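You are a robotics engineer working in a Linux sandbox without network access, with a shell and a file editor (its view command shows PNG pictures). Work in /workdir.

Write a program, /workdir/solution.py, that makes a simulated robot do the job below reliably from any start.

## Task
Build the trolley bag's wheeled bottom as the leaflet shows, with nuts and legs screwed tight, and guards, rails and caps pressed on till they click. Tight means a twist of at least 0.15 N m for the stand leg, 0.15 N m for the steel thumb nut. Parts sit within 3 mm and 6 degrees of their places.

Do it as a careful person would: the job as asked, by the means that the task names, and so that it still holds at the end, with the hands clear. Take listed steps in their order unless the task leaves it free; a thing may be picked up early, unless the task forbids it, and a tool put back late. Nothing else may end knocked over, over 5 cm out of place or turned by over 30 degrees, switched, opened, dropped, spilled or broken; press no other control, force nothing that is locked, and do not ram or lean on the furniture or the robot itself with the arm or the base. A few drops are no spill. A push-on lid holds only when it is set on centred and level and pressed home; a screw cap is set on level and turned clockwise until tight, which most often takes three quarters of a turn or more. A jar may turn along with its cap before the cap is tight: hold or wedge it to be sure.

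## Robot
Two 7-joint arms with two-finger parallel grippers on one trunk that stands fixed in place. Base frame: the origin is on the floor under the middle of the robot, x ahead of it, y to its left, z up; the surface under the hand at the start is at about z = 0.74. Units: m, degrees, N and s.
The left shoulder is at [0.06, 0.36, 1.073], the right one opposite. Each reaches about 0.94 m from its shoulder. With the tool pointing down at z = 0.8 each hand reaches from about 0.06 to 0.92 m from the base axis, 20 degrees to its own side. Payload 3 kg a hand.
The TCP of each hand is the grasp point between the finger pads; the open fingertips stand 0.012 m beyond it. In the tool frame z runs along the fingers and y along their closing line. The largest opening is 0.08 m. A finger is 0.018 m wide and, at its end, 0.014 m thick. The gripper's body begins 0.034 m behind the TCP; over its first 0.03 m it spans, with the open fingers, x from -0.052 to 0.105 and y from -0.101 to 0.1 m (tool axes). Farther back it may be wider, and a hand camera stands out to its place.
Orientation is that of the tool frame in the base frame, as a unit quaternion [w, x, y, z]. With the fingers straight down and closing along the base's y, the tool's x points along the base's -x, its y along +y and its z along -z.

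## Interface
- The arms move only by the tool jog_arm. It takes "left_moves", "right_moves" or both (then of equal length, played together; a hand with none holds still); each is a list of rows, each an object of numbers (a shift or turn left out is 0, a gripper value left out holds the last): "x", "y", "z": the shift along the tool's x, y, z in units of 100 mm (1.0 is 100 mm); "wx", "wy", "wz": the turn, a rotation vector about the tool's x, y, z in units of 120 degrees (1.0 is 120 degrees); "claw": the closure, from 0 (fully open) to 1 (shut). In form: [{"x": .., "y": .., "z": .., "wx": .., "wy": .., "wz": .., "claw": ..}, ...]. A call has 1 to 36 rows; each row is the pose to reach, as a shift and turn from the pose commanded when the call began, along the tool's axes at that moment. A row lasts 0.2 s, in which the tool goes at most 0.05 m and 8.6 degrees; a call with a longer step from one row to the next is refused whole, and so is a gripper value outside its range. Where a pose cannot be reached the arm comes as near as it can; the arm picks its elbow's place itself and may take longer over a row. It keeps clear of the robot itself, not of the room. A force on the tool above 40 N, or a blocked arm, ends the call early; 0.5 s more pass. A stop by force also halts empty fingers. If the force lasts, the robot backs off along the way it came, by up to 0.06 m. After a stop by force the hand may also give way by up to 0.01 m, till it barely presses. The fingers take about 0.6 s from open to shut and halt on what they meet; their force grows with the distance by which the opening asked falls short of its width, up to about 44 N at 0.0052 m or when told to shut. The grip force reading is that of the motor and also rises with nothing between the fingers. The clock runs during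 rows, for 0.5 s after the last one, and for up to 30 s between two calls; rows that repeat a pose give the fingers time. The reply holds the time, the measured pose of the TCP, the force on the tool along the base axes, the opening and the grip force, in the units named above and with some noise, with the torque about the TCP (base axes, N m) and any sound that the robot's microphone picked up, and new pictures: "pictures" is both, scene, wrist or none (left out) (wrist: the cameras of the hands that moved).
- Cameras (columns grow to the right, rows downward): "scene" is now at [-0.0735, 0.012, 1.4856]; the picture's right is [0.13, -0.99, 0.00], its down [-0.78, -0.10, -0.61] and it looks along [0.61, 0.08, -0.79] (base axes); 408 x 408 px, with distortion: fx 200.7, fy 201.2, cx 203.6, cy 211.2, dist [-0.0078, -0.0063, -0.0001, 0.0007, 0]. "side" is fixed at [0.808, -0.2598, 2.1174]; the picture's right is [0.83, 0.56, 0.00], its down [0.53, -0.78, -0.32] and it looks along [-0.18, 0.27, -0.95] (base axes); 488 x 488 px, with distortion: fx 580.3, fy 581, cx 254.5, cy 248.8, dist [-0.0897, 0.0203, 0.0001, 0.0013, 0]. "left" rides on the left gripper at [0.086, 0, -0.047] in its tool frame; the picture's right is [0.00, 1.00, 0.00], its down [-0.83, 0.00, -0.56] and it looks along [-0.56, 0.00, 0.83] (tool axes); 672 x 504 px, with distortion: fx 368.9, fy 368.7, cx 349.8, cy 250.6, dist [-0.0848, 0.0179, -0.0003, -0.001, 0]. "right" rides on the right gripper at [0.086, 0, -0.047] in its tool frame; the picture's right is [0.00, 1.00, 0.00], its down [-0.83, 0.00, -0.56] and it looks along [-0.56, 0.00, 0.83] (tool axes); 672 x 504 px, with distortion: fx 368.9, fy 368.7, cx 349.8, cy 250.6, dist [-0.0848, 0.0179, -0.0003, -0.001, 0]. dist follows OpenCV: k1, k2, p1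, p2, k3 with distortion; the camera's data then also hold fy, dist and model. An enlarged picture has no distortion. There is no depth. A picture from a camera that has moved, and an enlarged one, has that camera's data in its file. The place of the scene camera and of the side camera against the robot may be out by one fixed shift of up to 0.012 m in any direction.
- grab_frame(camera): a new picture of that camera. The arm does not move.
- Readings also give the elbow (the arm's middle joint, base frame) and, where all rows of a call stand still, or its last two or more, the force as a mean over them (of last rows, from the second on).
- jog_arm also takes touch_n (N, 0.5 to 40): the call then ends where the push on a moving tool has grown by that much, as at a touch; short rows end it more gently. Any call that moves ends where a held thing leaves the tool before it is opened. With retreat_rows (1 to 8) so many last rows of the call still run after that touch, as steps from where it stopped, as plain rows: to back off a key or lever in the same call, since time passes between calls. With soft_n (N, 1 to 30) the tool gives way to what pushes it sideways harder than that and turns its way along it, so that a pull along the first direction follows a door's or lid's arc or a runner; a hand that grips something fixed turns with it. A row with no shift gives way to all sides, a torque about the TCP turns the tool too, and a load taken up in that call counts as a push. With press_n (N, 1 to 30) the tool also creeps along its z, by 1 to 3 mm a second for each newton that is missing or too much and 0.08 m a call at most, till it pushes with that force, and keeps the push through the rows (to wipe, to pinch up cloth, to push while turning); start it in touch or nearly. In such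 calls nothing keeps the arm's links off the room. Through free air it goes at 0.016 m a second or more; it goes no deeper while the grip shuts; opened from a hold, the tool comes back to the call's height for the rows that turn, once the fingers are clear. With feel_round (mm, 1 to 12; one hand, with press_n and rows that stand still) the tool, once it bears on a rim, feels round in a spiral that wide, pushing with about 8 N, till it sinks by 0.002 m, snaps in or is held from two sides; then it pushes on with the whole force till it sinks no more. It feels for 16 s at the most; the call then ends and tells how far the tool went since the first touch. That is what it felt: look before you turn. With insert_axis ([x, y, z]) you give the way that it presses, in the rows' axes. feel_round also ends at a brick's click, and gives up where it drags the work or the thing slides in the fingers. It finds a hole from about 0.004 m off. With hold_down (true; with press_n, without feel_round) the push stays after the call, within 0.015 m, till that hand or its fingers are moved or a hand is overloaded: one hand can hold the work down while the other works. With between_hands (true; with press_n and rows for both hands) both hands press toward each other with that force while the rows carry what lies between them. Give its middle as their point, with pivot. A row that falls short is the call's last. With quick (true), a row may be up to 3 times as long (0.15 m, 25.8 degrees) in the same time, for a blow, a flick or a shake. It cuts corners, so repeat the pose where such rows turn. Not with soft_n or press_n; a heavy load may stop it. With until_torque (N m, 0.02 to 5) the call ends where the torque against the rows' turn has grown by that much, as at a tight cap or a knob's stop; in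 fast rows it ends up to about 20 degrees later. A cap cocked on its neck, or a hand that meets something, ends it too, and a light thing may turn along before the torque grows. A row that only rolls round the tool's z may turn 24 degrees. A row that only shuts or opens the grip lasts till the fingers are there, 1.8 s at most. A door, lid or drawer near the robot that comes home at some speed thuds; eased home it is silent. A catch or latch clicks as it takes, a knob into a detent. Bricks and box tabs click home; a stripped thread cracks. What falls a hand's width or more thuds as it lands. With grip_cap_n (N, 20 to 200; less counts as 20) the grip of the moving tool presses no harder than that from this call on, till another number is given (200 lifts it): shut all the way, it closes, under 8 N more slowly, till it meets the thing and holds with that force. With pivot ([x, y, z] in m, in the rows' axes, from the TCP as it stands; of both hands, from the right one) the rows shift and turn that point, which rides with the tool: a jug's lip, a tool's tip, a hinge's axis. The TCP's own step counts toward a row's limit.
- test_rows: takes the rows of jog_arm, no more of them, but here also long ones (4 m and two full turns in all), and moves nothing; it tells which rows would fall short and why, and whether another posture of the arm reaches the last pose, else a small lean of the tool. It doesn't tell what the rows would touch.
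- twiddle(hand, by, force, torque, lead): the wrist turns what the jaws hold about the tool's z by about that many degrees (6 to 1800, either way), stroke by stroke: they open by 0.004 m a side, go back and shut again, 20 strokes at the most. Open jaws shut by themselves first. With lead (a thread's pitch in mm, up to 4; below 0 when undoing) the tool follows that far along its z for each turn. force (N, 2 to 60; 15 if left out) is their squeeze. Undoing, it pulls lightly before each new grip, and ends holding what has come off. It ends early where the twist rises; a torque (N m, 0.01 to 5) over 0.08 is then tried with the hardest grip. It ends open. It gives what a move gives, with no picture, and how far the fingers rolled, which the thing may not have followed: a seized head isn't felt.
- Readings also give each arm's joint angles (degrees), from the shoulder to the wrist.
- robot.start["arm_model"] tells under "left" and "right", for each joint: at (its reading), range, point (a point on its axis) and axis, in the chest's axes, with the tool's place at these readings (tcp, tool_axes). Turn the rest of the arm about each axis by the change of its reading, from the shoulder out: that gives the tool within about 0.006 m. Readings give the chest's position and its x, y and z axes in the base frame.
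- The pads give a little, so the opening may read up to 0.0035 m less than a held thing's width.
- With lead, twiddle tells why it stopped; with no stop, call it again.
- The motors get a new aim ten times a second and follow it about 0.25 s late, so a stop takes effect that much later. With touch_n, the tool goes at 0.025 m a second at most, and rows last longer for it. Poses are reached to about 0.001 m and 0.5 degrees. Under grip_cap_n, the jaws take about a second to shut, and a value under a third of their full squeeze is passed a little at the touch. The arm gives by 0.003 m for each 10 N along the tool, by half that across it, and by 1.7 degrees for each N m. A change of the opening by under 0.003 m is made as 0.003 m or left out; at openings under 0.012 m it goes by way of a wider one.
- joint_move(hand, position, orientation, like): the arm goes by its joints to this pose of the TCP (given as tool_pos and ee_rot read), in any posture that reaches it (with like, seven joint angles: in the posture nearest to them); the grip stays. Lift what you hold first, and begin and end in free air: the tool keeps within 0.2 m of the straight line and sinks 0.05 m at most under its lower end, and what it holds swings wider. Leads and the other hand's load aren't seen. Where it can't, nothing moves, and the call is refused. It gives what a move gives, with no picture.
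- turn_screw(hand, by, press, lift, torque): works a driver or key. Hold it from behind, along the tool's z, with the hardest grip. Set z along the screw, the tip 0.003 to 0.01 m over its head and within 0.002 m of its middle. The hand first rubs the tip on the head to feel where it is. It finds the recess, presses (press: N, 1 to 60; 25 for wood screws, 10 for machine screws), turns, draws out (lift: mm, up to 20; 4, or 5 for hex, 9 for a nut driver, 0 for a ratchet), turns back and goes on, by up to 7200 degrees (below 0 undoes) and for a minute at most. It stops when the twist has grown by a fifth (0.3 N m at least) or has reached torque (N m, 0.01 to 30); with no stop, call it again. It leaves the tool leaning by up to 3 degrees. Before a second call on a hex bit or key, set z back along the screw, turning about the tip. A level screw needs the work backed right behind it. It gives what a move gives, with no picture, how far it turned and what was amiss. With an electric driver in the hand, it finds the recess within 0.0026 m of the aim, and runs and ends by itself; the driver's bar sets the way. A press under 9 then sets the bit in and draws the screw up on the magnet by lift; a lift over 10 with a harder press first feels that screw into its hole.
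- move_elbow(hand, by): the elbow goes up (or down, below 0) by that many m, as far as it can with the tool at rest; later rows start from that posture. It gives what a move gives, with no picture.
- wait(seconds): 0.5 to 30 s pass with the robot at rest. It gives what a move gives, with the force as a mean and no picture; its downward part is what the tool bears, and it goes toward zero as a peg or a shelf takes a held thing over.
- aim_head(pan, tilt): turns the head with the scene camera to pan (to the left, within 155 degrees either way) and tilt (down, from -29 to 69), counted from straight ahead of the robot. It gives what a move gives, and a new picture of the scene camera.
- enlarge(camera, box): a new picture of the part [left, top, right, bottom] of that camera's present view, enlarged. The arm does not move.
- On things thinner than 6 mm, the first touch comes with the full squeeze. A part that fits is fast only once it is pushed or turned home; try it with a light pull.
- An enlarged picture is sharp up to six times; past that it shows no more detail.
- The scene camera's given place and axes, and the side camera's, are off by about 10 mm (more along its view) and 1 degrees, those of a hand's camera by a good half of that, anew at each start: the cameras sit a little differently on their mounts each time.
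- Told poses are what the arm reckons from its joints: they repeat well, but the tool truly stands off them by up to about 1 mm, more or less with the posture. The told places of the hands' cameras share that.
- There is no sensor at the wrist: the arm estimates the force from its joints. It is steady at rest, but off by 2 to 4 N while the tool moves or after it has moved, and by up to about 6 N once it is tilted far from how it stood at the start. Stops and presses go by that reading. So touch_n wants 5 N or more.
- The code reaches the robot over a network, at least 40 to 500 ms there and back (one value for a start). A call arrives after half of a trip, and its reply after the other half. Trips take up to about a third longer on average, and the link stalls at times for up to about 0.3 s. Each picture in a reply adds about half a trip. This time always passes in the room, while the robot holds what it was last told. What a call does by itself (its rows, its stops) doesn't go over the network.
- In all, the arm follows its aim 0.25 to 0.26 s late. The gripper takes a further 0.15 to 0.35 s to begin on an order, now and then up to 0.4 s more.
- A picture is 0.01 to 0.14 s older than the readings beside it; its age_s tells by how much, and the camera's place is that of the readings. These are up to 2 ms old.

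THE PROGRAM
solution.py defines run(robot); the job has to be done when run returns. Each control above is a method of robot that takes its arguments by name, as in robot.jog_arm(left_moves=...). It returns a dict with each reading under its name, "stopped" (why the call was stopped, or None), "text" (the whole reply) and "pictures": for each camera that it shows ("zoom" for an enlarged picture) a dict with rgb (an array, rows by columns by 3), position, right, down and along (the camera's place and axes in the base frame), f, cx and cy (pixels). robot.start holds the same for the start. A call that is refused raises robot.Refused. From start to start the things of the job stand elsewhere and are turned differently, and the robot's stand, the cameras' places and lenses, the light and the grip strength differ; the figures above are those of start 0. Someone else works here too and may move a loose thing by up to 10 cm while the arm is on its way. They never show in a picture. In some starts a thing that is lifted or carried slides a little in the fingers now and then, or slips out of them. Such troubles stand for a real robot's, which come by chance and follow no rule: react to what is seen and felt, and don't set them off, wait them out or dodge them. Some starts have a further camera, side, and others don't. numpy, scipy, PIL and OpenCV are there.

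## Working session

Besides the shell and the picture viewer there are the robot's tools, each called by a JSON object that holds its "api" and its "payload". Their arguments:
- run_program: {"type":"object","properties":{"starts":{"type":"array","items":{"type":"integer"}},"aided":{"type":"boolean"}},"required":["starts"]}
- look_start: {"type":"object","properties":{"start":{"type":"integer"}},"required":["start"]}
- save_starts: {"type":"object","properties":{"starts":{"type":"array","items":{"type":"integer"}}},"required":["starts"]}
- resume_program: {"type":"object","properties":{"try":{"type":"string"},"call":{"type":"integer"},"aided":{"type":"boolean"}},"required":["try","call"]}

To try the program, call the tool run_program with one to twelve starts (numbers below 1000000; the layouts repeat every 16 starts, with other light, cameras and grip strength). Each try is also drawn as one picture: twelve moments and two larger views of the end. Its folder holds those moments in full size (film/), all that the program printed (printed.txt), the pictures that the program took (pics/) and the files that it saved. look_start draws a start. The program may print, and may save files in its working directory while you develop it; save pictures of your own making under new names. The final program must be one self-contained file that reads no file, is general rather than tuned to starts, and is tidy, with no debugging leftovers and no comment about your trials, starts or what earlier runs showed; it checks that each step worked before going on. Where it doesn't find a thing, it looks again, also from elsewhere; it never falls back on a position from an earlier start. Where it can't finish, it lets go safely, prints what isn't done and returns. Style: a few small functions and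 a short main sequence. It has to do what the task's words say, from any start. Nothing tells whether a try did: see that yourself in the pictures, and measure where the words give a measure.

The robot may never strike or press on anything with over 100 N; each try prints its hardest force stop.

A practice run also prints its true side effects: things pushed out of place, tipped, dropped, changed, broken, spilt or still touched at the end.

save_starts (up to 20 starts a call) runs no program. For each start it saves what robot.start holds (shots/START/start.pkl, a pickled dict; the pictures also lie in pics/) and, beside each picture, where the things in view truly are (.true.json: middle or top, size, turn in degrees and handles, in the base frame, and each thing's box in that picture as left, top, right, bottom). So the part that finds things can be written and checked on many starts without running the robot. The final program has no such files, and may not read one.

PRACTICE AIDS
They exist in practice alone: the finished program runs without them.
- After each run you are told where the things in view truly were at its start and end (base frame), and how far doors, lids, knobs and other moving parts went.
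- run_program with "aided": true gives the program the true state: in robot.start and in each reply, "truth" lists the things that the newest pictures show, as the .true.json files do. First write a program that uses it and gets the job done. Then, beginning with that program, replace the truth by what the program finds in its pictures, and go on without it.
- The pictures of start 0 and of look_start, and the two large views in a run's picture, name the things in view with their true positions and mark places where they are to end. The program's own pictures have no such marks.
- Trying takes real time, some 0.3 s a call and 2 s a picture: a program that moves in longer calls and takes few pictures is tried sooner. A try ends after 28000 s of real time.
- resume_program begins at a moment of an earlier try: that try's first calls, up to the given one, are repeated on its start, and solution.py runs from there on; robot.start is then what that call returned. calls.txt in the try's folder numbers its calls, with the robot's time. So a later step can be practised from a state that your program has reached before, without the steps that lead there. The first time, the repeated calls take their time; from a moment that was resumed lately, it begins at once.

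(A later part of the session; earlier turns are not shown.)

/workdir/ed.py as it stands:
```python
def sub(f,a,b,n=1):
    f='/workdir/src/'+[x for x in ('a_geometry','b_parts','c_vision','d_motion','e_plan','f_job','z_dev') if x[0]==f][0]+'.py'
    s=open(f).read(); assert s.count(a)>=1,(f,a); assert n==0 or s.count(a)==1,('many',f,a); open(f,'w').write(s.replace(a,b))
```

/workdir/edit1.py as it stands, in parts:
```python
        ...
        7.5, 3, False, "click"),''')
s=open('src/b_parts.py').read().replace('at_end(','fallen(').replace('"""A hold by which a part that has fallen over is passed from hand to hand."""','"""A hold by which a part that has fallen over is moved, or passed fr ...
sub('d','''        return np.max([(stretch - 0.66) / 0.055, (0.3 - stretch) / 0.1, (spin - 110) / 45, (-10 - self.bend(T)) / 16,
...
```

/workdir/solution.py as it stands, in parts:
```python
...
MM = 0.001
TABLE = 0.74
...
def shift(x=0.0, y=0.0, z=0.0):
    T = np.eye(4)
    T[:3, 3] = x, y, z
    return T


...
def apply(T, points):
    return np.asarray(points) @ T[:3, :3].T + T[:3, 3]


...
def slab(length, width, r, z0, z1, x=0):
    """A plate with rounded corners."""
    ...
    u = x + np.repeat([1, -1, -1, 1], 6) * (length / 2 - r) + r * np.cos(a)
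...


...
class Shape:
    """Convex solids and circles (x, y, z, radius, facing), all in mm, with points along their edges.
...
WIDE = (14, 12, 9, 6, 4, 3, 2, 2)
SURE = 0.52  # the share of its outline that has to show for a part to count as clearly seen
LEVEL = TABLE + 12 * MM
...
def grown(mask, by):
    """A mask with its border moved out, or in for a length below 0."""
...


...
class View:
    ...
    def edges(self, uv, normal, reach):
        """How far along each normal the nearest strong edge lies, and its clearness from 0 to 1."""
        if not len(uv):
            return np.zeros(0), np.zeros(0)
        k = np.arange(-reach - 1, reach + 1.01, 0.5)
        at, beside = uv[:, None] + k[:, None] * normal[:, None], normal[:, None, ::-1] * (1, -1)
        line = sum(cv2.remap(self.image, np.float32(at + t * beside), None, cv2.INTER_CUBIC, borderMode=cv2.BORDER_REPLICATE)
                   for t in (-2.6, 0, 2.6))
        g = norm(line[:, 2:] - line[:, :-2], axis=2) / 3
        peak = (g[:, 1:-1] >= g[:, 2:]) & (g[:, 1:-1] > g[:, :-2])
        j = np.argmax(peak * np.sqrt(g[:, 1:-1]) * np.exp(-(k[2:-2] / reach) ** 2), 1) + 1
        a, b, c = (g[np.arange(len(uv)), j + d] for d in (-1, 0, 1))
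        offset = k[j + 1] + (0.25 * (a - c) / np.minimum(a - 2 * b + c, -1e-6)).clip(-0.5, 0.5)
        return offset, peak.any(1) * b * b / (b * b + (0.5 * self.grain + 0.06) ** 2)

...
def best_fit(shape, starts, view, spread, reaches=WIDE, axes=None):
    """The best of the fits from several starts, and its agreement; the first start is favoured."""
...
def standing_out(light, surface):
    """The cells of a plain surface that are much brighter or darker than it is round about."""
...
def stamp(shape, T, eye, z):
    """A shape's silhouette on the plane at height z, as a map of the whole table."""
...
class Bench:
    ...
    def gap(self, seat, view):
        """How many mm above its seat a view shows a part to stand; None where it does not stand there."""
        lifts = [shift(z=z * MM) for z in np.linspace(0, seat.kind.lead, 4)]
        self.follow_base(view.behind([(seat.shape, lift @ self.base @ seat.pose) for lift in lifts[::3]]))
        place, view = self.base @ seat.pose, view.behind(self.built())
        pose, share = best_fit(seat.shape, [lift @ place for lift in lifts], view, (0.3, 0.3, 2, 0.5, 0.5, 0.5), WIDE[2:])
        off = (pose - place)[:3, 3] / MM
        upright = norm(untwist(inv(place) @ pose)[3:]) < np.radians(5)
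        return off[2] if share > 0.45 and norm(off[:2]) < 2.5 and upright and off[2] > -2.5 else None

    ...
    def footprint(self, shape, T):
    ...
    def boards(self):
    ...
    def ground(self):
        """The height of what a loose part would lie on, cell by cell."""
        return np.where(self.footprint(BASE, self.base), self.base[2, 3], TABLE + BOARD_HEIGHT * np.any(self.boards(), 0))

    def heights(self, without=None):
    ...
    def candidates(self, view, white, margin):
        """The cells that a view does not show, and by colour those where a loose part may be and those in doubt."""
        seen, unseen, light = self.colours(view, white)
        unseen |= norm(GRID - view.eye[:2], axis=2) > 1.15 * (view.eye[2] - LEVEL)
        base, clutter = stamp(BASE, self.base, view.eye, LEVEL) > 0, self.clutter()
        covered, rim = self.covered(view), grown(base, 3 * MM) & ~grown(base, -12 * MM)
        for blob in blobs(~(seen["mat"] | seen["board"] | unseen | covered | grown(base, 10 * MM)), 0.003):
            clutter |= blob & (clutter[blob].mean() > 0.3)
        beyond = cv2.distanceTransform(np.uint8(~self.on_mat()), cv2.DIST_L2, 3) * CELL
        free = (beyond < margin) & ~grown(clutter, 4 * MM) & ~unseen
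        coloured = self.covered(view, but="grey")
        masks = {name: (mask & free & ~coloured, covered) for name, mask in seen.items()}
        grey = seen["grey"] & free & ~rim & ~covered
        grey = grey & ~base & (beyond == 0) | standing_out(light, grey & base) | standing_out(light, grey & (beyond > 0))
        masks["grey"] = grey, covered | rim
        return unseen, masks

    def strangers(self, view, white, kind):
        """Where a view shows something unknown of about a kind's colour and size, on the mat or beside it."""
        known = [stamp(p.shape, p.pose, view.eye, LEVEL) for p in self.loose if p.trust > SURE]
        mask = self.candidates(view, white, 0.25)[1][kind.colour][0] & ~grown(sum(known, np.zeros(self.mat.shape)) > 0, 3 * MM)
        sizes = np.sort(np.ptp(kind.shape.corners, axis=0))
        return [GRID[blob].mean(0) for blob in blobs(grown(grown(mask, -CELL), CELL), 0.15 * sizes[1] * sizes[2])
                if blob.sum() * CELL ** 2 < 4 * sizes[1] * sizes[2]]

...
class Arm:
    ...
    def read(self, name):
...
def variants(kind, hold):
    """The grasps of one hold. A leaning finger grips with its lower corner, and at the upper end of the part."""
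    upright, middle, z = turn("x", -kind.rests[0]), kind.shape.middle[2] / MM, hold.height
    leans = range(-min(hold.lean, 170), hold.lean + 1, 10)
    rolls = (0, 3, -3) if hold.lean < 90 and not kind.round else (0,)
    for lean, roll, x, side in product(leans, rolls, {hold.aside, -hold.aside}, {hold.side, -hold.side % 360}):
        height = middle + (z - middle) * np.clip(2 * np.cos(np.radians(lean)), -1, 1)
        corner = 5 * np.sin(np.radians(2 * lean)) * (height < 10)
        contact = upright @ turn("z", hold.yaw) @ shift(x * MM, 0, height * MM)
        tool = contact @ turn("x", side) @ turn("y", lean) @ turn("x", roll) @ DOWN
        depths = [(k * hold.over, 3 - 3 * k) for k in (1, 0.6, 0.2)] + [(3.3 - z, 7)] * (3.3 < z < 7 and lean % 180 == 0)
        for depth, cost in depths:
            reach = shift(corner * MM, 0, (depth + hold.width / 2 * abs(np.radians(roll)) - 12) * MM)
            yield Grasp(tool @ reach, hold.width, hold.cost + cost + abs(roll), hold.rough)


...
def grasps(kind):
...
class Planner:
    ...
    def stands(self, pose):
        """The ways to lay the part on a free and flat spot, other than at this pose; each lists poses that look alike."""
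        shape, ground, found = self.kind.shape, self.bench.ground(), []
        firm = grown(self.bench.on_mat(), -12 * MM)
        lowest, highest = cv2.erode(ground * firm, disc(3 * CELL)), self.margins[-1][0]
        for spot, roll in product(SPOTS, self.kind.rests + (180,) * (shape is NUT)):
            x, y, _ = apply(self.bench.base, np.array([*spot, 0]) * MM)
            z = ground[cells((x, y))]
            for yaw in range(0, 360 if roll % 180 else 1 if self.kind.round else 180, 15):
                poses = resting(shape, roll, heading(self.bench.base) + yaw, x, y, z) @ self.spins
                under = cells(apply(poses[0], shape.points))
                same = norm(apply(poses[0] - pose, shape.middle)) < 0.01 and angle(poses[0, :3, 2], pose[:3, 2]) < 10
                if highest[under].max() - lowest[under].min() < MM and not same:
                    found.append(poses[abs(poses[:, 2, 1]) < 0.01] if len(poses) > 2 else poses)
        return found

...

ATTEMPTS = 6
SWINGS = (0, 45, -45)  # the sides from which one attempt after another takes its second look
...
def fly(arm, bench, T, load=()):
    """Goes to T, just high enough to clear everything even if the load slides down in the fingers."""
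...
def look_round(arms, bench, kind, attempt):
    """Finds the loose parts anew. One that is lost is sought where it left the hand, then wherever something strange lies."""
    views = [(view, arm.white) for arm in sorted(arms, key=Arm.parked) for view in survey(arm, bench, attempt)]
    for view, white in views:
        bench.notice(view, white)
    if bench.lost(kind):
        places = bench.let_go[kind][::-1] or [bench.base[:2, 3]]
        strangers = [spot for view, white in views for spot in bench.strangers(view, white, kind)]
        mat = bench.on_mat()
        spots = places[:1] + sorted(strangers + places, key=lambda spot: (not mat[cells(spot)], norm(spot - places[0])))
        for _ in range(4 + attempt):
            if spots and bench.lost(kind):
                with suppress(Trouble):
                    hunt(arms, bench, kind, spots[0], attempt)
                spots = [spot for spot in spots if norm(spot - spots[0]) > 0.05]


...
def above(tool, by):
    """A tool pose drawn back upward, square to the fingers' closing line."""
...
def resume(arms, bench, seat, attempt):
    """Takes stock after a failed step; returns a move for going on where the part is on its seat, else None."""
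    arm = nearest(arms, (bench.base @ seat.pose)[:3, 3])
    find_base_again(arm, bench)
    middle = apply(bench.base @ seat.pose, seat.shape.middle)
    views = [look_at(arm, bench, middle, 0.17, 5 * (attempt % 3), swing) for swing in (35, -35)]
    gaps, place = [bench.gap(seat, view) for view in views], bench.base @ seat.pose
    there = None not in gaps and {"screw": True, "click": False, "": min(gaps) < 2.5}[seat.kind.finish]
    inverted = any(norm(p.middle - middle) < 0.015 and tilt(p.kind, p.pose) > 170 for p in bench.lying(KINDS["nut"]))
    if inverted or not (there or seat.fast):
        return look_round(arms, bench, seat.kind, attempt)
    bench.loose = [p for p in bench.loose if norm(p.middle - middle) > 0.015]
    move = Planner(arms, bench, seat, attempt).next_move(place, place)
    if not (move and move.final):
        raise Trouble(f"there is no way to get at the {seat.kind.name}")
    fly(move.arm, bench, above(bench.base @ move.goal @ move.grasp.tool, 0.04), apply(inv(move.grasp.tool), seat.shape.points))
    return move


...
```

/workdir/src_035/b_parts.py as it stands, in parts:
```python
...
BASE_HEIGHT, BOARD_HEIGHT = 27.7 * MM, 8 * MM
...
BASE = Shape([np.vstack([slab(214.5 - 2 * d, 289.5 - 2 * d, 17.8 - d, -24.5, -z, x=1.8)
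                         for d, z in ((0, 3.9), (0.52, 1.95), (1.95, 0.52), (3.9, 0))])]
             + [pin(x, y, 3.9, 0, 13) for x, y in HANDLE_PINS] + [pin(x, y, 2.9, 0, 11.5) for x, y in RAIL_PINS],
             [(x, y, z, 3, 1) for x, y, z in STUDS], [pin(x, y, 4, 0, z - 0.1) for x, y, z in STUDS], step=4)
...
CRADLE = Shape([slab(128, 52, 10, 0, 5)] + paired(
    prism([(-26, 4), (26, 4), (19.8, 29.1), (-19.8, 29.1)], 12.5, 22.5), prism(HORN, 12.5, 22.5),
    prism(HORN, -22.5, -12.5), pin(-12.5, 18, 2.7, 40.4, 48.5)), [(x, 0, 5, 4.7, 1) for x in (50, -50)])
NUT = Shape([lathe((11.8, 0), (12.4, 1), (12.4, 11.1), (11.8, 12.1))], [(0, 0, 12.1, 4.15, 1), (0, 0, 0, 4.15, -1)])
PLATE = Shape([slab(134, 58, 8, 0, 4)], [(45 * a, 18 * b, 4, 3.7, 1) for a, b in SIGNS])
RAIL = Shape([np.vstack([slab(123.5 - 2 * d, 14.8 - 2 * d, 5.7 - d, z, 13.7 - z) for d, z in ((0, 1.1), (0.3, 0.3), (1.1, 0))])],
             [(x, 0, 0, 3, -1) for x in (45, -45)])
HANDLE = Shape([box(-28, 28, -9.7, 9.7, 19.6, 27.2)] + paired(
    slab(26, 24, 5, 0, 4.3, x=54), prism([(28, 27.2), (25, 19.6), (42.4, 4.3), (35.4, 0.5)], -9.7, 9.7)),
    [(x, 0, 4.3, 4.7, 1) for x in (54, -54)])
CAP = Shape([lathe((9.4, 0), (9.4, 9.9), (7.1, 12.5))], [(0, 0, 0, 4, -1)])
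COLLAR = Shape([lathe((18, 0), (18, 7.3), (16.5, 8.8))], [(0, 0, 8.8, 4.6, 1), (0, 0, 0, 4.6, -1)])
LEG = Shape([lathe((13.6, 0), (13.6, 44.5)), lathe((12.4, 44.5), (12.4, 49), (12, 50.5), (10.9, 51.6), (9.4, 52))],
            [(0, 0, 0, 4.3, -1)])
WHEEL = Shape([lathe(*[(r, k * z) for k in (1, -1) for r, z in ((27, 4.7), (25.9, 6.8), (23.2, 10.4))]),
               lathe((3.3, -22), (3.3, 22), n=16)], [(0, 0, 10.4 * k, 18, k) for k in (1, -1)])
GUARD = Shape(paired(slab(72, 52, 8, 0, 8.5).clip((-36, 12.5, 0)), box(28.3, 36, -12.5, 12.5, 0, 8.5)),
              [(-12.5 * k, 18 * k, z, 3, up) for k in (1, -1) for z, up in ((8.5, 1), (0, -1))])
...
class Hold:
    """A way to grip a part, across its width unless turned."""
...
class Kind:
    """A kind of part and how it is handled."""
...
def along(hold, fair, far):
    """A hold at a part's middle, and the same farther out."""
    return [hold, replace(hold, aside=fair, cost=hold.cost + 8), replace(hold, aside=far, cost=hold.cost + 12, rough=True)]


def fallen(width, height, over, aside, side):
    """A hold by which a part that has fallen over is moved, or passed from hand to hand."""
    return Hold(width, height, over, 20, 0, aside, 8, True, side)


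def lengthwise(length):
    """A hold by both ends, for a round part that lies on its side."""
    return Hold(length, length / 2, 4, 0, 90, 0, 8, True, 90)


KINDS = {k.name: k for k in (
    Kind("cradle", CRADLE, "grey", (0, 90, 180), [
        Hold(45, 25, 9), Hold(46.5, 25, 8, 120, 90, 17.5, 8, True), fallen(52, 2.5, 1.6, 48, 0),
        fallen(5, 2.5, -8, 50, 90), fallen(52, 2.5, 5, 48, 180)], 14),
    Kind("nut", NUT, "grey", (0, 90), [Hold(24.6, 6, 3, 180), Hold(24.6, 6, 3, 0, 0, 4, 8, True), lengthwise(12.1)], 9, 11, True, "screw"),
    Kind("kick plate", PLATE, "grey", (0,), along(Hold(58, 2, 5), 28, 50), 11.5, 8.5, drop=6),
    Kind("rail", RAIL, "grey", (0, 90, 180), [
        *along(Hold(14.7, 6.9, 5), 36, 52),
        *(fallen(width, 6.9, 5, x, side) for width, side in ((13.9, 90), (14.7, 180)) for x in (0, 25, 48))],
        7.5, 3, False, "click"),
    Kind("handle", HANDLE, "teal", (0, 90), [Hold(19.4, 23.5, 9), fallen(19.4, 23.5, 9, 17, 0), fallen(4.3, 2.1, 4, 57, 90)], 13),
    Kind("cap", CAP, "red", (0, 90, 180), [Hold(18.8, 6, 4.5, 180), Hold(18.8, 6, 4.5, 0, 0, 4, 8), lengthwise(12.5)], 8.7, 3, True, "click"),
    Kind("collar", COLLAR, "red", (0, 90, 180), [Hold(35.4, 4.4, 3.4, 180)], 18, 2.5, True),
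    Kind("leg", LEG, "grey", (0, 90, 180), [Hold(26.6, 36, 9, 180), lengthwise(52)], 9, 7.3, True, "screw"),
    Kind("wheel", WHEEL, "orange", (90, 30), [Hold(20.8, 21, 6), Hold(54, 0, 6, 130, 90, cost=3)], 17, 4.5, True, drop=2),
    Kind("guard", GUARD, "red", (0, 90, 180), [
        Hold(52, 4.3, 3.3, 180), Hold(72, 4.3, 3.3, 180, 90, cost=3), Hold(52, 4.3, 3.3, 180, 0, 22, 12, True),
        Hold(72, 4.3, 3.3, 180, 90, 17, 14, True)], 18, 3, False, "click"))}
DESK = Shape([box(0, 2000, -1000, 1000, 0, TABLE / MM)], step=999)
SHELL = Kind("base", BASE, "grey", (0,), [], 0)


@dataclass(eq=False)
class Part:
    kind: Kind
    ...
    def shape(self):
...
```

```bash
cd /workdir && cp -r src src_043 && cp solution.py /tmp/before.py && cat > ed1.py <<'EOF'
from ed import sub
sub('b','''RAIL = Shape([np.vstack([slab(123.5 - 2 * d, 14.8 - 2 * d, 5.7 - d, z, 13.7 - z) for d, z in ((0, 1.1), (0.3, 0.3), (1.1, 0))])],
''','''RAIL = Shape([np.vstack([slab(123.5 - 2 * d, 14.8 - 2 * d, 5.7 - d, z, 13.7 - z)
                         for d, z in ((0, 1.1), (0.3, 0.3), (1.1, 0))])],
''')
sub('b','''    return [hold, replace(hold, aside=fair, cost=hold.cost + 8), replace(hold, aside=far, cost=hold.cost + 12, rough=True)]
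''','''    return [hold, replace(hold, aside=fair, cost=hold.cost + 8),
            replace(hold, aside=far, cost=hold.cost + 12, rough=True)]
''')
s=open('src/b_parts.py').read()
a,b=s.index('KINDS = {'),s.index('DESK = ')
s=s[:a]+'''KINDS = {k.name: k for k in (
    Kind("cradle", CRADLE, "grey", rests=(0, 90, 180), lead=14, holds=[
        Hold(45, 25, 9), Hold(46.5, 25, 8, lean=120, yaw=90, aside=17.5, cost=8, rough=True),
        fallen(52, 2.5, 1.6, 48, 0), fallen(5, 2.5, -8, 50, 90), fallen(52, 2.5, 5, 48, 180)]),
    Kind("nut", NUT, "grey", rests=(0, 90), lead=9, play=11, round=True, finish="screw", holds=[
        Hold(24.6, 6, 3, lean=180), Hold(24.6, 6, 3, lean=0, aside=4, cost=8, rough=True), lengthwise(12.1)]),
    Kind("kick plate", PLATE, "grey", rests=(0,), lead=11.5, play=8.5, drop=6, holds=along(Hold(58, 2, 5), 28, 50)),
    Kind("rail", RAIL, "grey", rests=(0, 90, 180), lead=7.5, play=3, finish="click", holds=[
        *along(Hold(14.7, 6.9, 5), 36, 52),
        *(fallen(width, 6.9, 5, x, side) for width, side in ((13.9, 90), (14.7, 180)) for x in (0, 25, 48))]),
    Kind("handle", HANDLE, "teal", rests=(0, 90), lead=13, holds=[
        Hold(19.4, 23.5, 9), fallen(19.4, 23.5, 9, 17, 0), fallen(4.3, 2.1, 4, 57, 90)]),
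    Kind("cap", CAP, "red", rests=(0, 90, 180), lead=8.7, play=3, round=True, finish="click", holds=[
        Hold(18.8, 6, 4.5, lean=180), Hold(18.8, 6, 4.5, lean=0, aside=4, cost=8), lengthwise(12.5)]),
    Kind("collar", COLLAR, "red", rests=(0, 90, 180), lead=18, round=True, holds=[Hold(35.4, 4.4, 3.4, lean=180)]),
    Kind("leg", LEG, "grey", rests=(0, 90, 180), lead=9, play=7.3, round=True, finish="screw", holds=[
        Hold(26.6, 36, 9, lean=180), lengthwise(52)]),
    Kind("wheel", WHEEL, "orange", rests=(90, 30), lead=17, play=4.5, round=True, drop=2, holds=[
        Hold(20.8, 21, 6), Hold(54, 0, 6, lean=130, yaw=90, cost=3)]),
    Kind("guard", GUARD, "red", rests=(0, 90, 180), lead=18, play=3, finish="click", holds=[
        Hold(52, 4.3, 3.3, lean=180), Hold(72, 4.3, 3.3, lean=180, yaw=90, cost=3),
        Hold(52, 4.3, 3.3, lean=180, aside=22, cost=12, rough=True),
        Hold(72, 4.3, 3.3, lean=180, yaw=90, aside=17, cost=14, rough=True)]))}
'''+s[b:]
open('src/b_parts.py','w').write(s)
sub('b','SHELL = Kind("base", BASE, "grey", (0,), [], 0)','SHELL = Kind("base", BASE, "grey", rests=(0,), lead=0, holds=[])')
sub('b','return Hold(width, height, over, 20, 0, aside, 8, True, side)','return Hold(width, height, over, lean=20, aside=aside, cost=8, rough=True, side=side)')
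sub('b','return Hold(length, length / 2, 4, 0, 90, 0, 8, True, 90)','return Hold(length, length / 2, 4, lean=0, yaw=90, cost=8, rough=True, side=90)')
sub('c','''        line = sum(cv2.remap(self.image, np.float32(at + t * beside), None, cv2.INTER_CUBIC, borderMode=cv2.BORDER_REPLICATE)
                   for t in (-2.6, 0, 2.6))
''','''        taps = [np.float32(at + t * beside) for t in (-2.6, 0, 2.6)]
        line = sum(cv2.remap(self.image, tap, None, cv2.INTER_CUBIC, borderMode=cv2.BORDER_REPLICATE) for tap in taps)
''')
sub('c','''        pose, share = best_fit(seat.shape, [lift @ place for lift in lifts], view, (0.3, 0.3, 2, 0.5, 0.5, 0.5), WIDE[2:])
''','''        pose, share = best_fit(seat.shape, lifts @ place, view, (0.3, 0.3, 2, 0.5, 0.5, 0.5), WIDE[2:])
''')
sub('c','''        return np.where(self.footprint(BASE, self.base), self.base[2, 3], TABLE + BOARD_HEIGHT * np.any(self.boards(), 0))
''','''        table = TABLE + BOARD_HEIGHT * np.any(self.boards(), 0)
        return np.where(self.footprint(BASE, self.base), self.base[2, 3], table)
''')
sub('c','''        grey = grey & ~base & (beyond == 0) | standing_out(light, grey & base) | standing_out(light, grey & (beyond > 0))
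        masks["grey"] = grey, covered | rim
''','''        on_grey = standing_out(light, grey & base) | standing_out(light, grey & (beyond > 0))
        masks["grey"] = grey & ~base & (beyond == 0) | on_grey, covered | rim
''')
sub('c','''        known = [stamp(p.shape, p.pose, view.eye, LEVEL) for p in self.loose if p.trust > SURE]
        mask = self.candidates(view, white, 0.25)[1][kind.colour][0] & ~grown(sum(known, np.zeros(self.mat.shape)) > 0, 3 * MM)
''','''        spots = [stamp(p.shape, p.pose, view.eye, LEVEL) for p in self.loose if p.trust > SURE]
        known = grown(sum(spots, np.zeros(self.mat.shape)) > 0, 3 * MM)
        mask = self.candidates(view, white, 0.25)[1][kind.colour][0] & ~known
''')
sub('e','''        depths = [(k * hold.over, 3 - 3 * k) for k in (1, 0.6, 0.2)] + [(3.3 - z, 7)] * (3.3 < z < 7 and lean % 180 == 0)
''','''        depths = [(k * hold.over, 3 - 3 * k) for k in (1, 0.6, 0.2)]
        if 3.3 < z < 7 and lean % 180 == 0:
            depths.append((3.3 - z, 7))
''')
sub('e','''on a free and flat spot, other than at this pose; each lists poses that look alike."""''','''on a free and flat spot, other than as it lies; each lists poses that look alike."""''')
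sub('e','''"""The ways to lay the part on a free and flat spot, other than as it lies; each lists poses that look alike."""''','''"""The ways to lay the part anew on a free and flat spot, each as the list of poses that look the same."""''')
sub('f','''"""Finds the loose parts anew. One that is lost is sought where it left the hand, then wherever something strange lies."""''','''"""Finds the loose parts anew. A lost one is sought where it left the hand, then wherever a strange thing lies."""''')
sub('f','''    fly(move.arm, bench, above(bench.base @ move.goal @ move.grasp.tool, 0.04), apply(inv(move.grasp.tool), seat.shape.points))
''','''    tool = bench.base @ move.goal @ move.grasp.tool
    fly(move.arm, bench, above(tool, 0.04), apply(inv(move.grasp.tool), seat.shape.points))
''')
sub('f','ATTEMPTS = 6','ATTEMPTS = 8')
EOF
python3 ed1.py && python3 build.py final && awk 'length>120{print FNR": "$0}' solution.py; python3 - <<'EOF'
import importlib.util,sys,dataclasses
def load(p,n):
    s=importlib.util.spec_from_file_location(n,p); m=importlib.util.module_from_spec(s); sys.modules[n]=m; s.loader.exec_module(m); return m
A,B=load('/tmp/before.py','a'),load('/workdir/solution.py','b')
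for k in A.KINDS:
    a,b=A.KINDS[k],B.KINDS[k]
    ok=all(getattr(a,f)==getattr(b,f) for f in('colour','rests','lead','play','round','finish','drop')) and [dataclasses.astuple(h) for h in a.holds]==[dataclasses.astuple(h) for h in b.holds]
    print(k,ok,len(A.grasps(a))==len(B.grasps(b)),end='; ')
import numpy as np
print(([B.shift(z=1),B.shift(z=2)]@B.shift(1)).shape)
EOF
python3 build.py
```

```text
cradle True True; nut True True; kick plate True True; rail True True; handle True True; cap True True; collar True True; leg True True; wheel True True; guard True True; (2, 4, 4)
```

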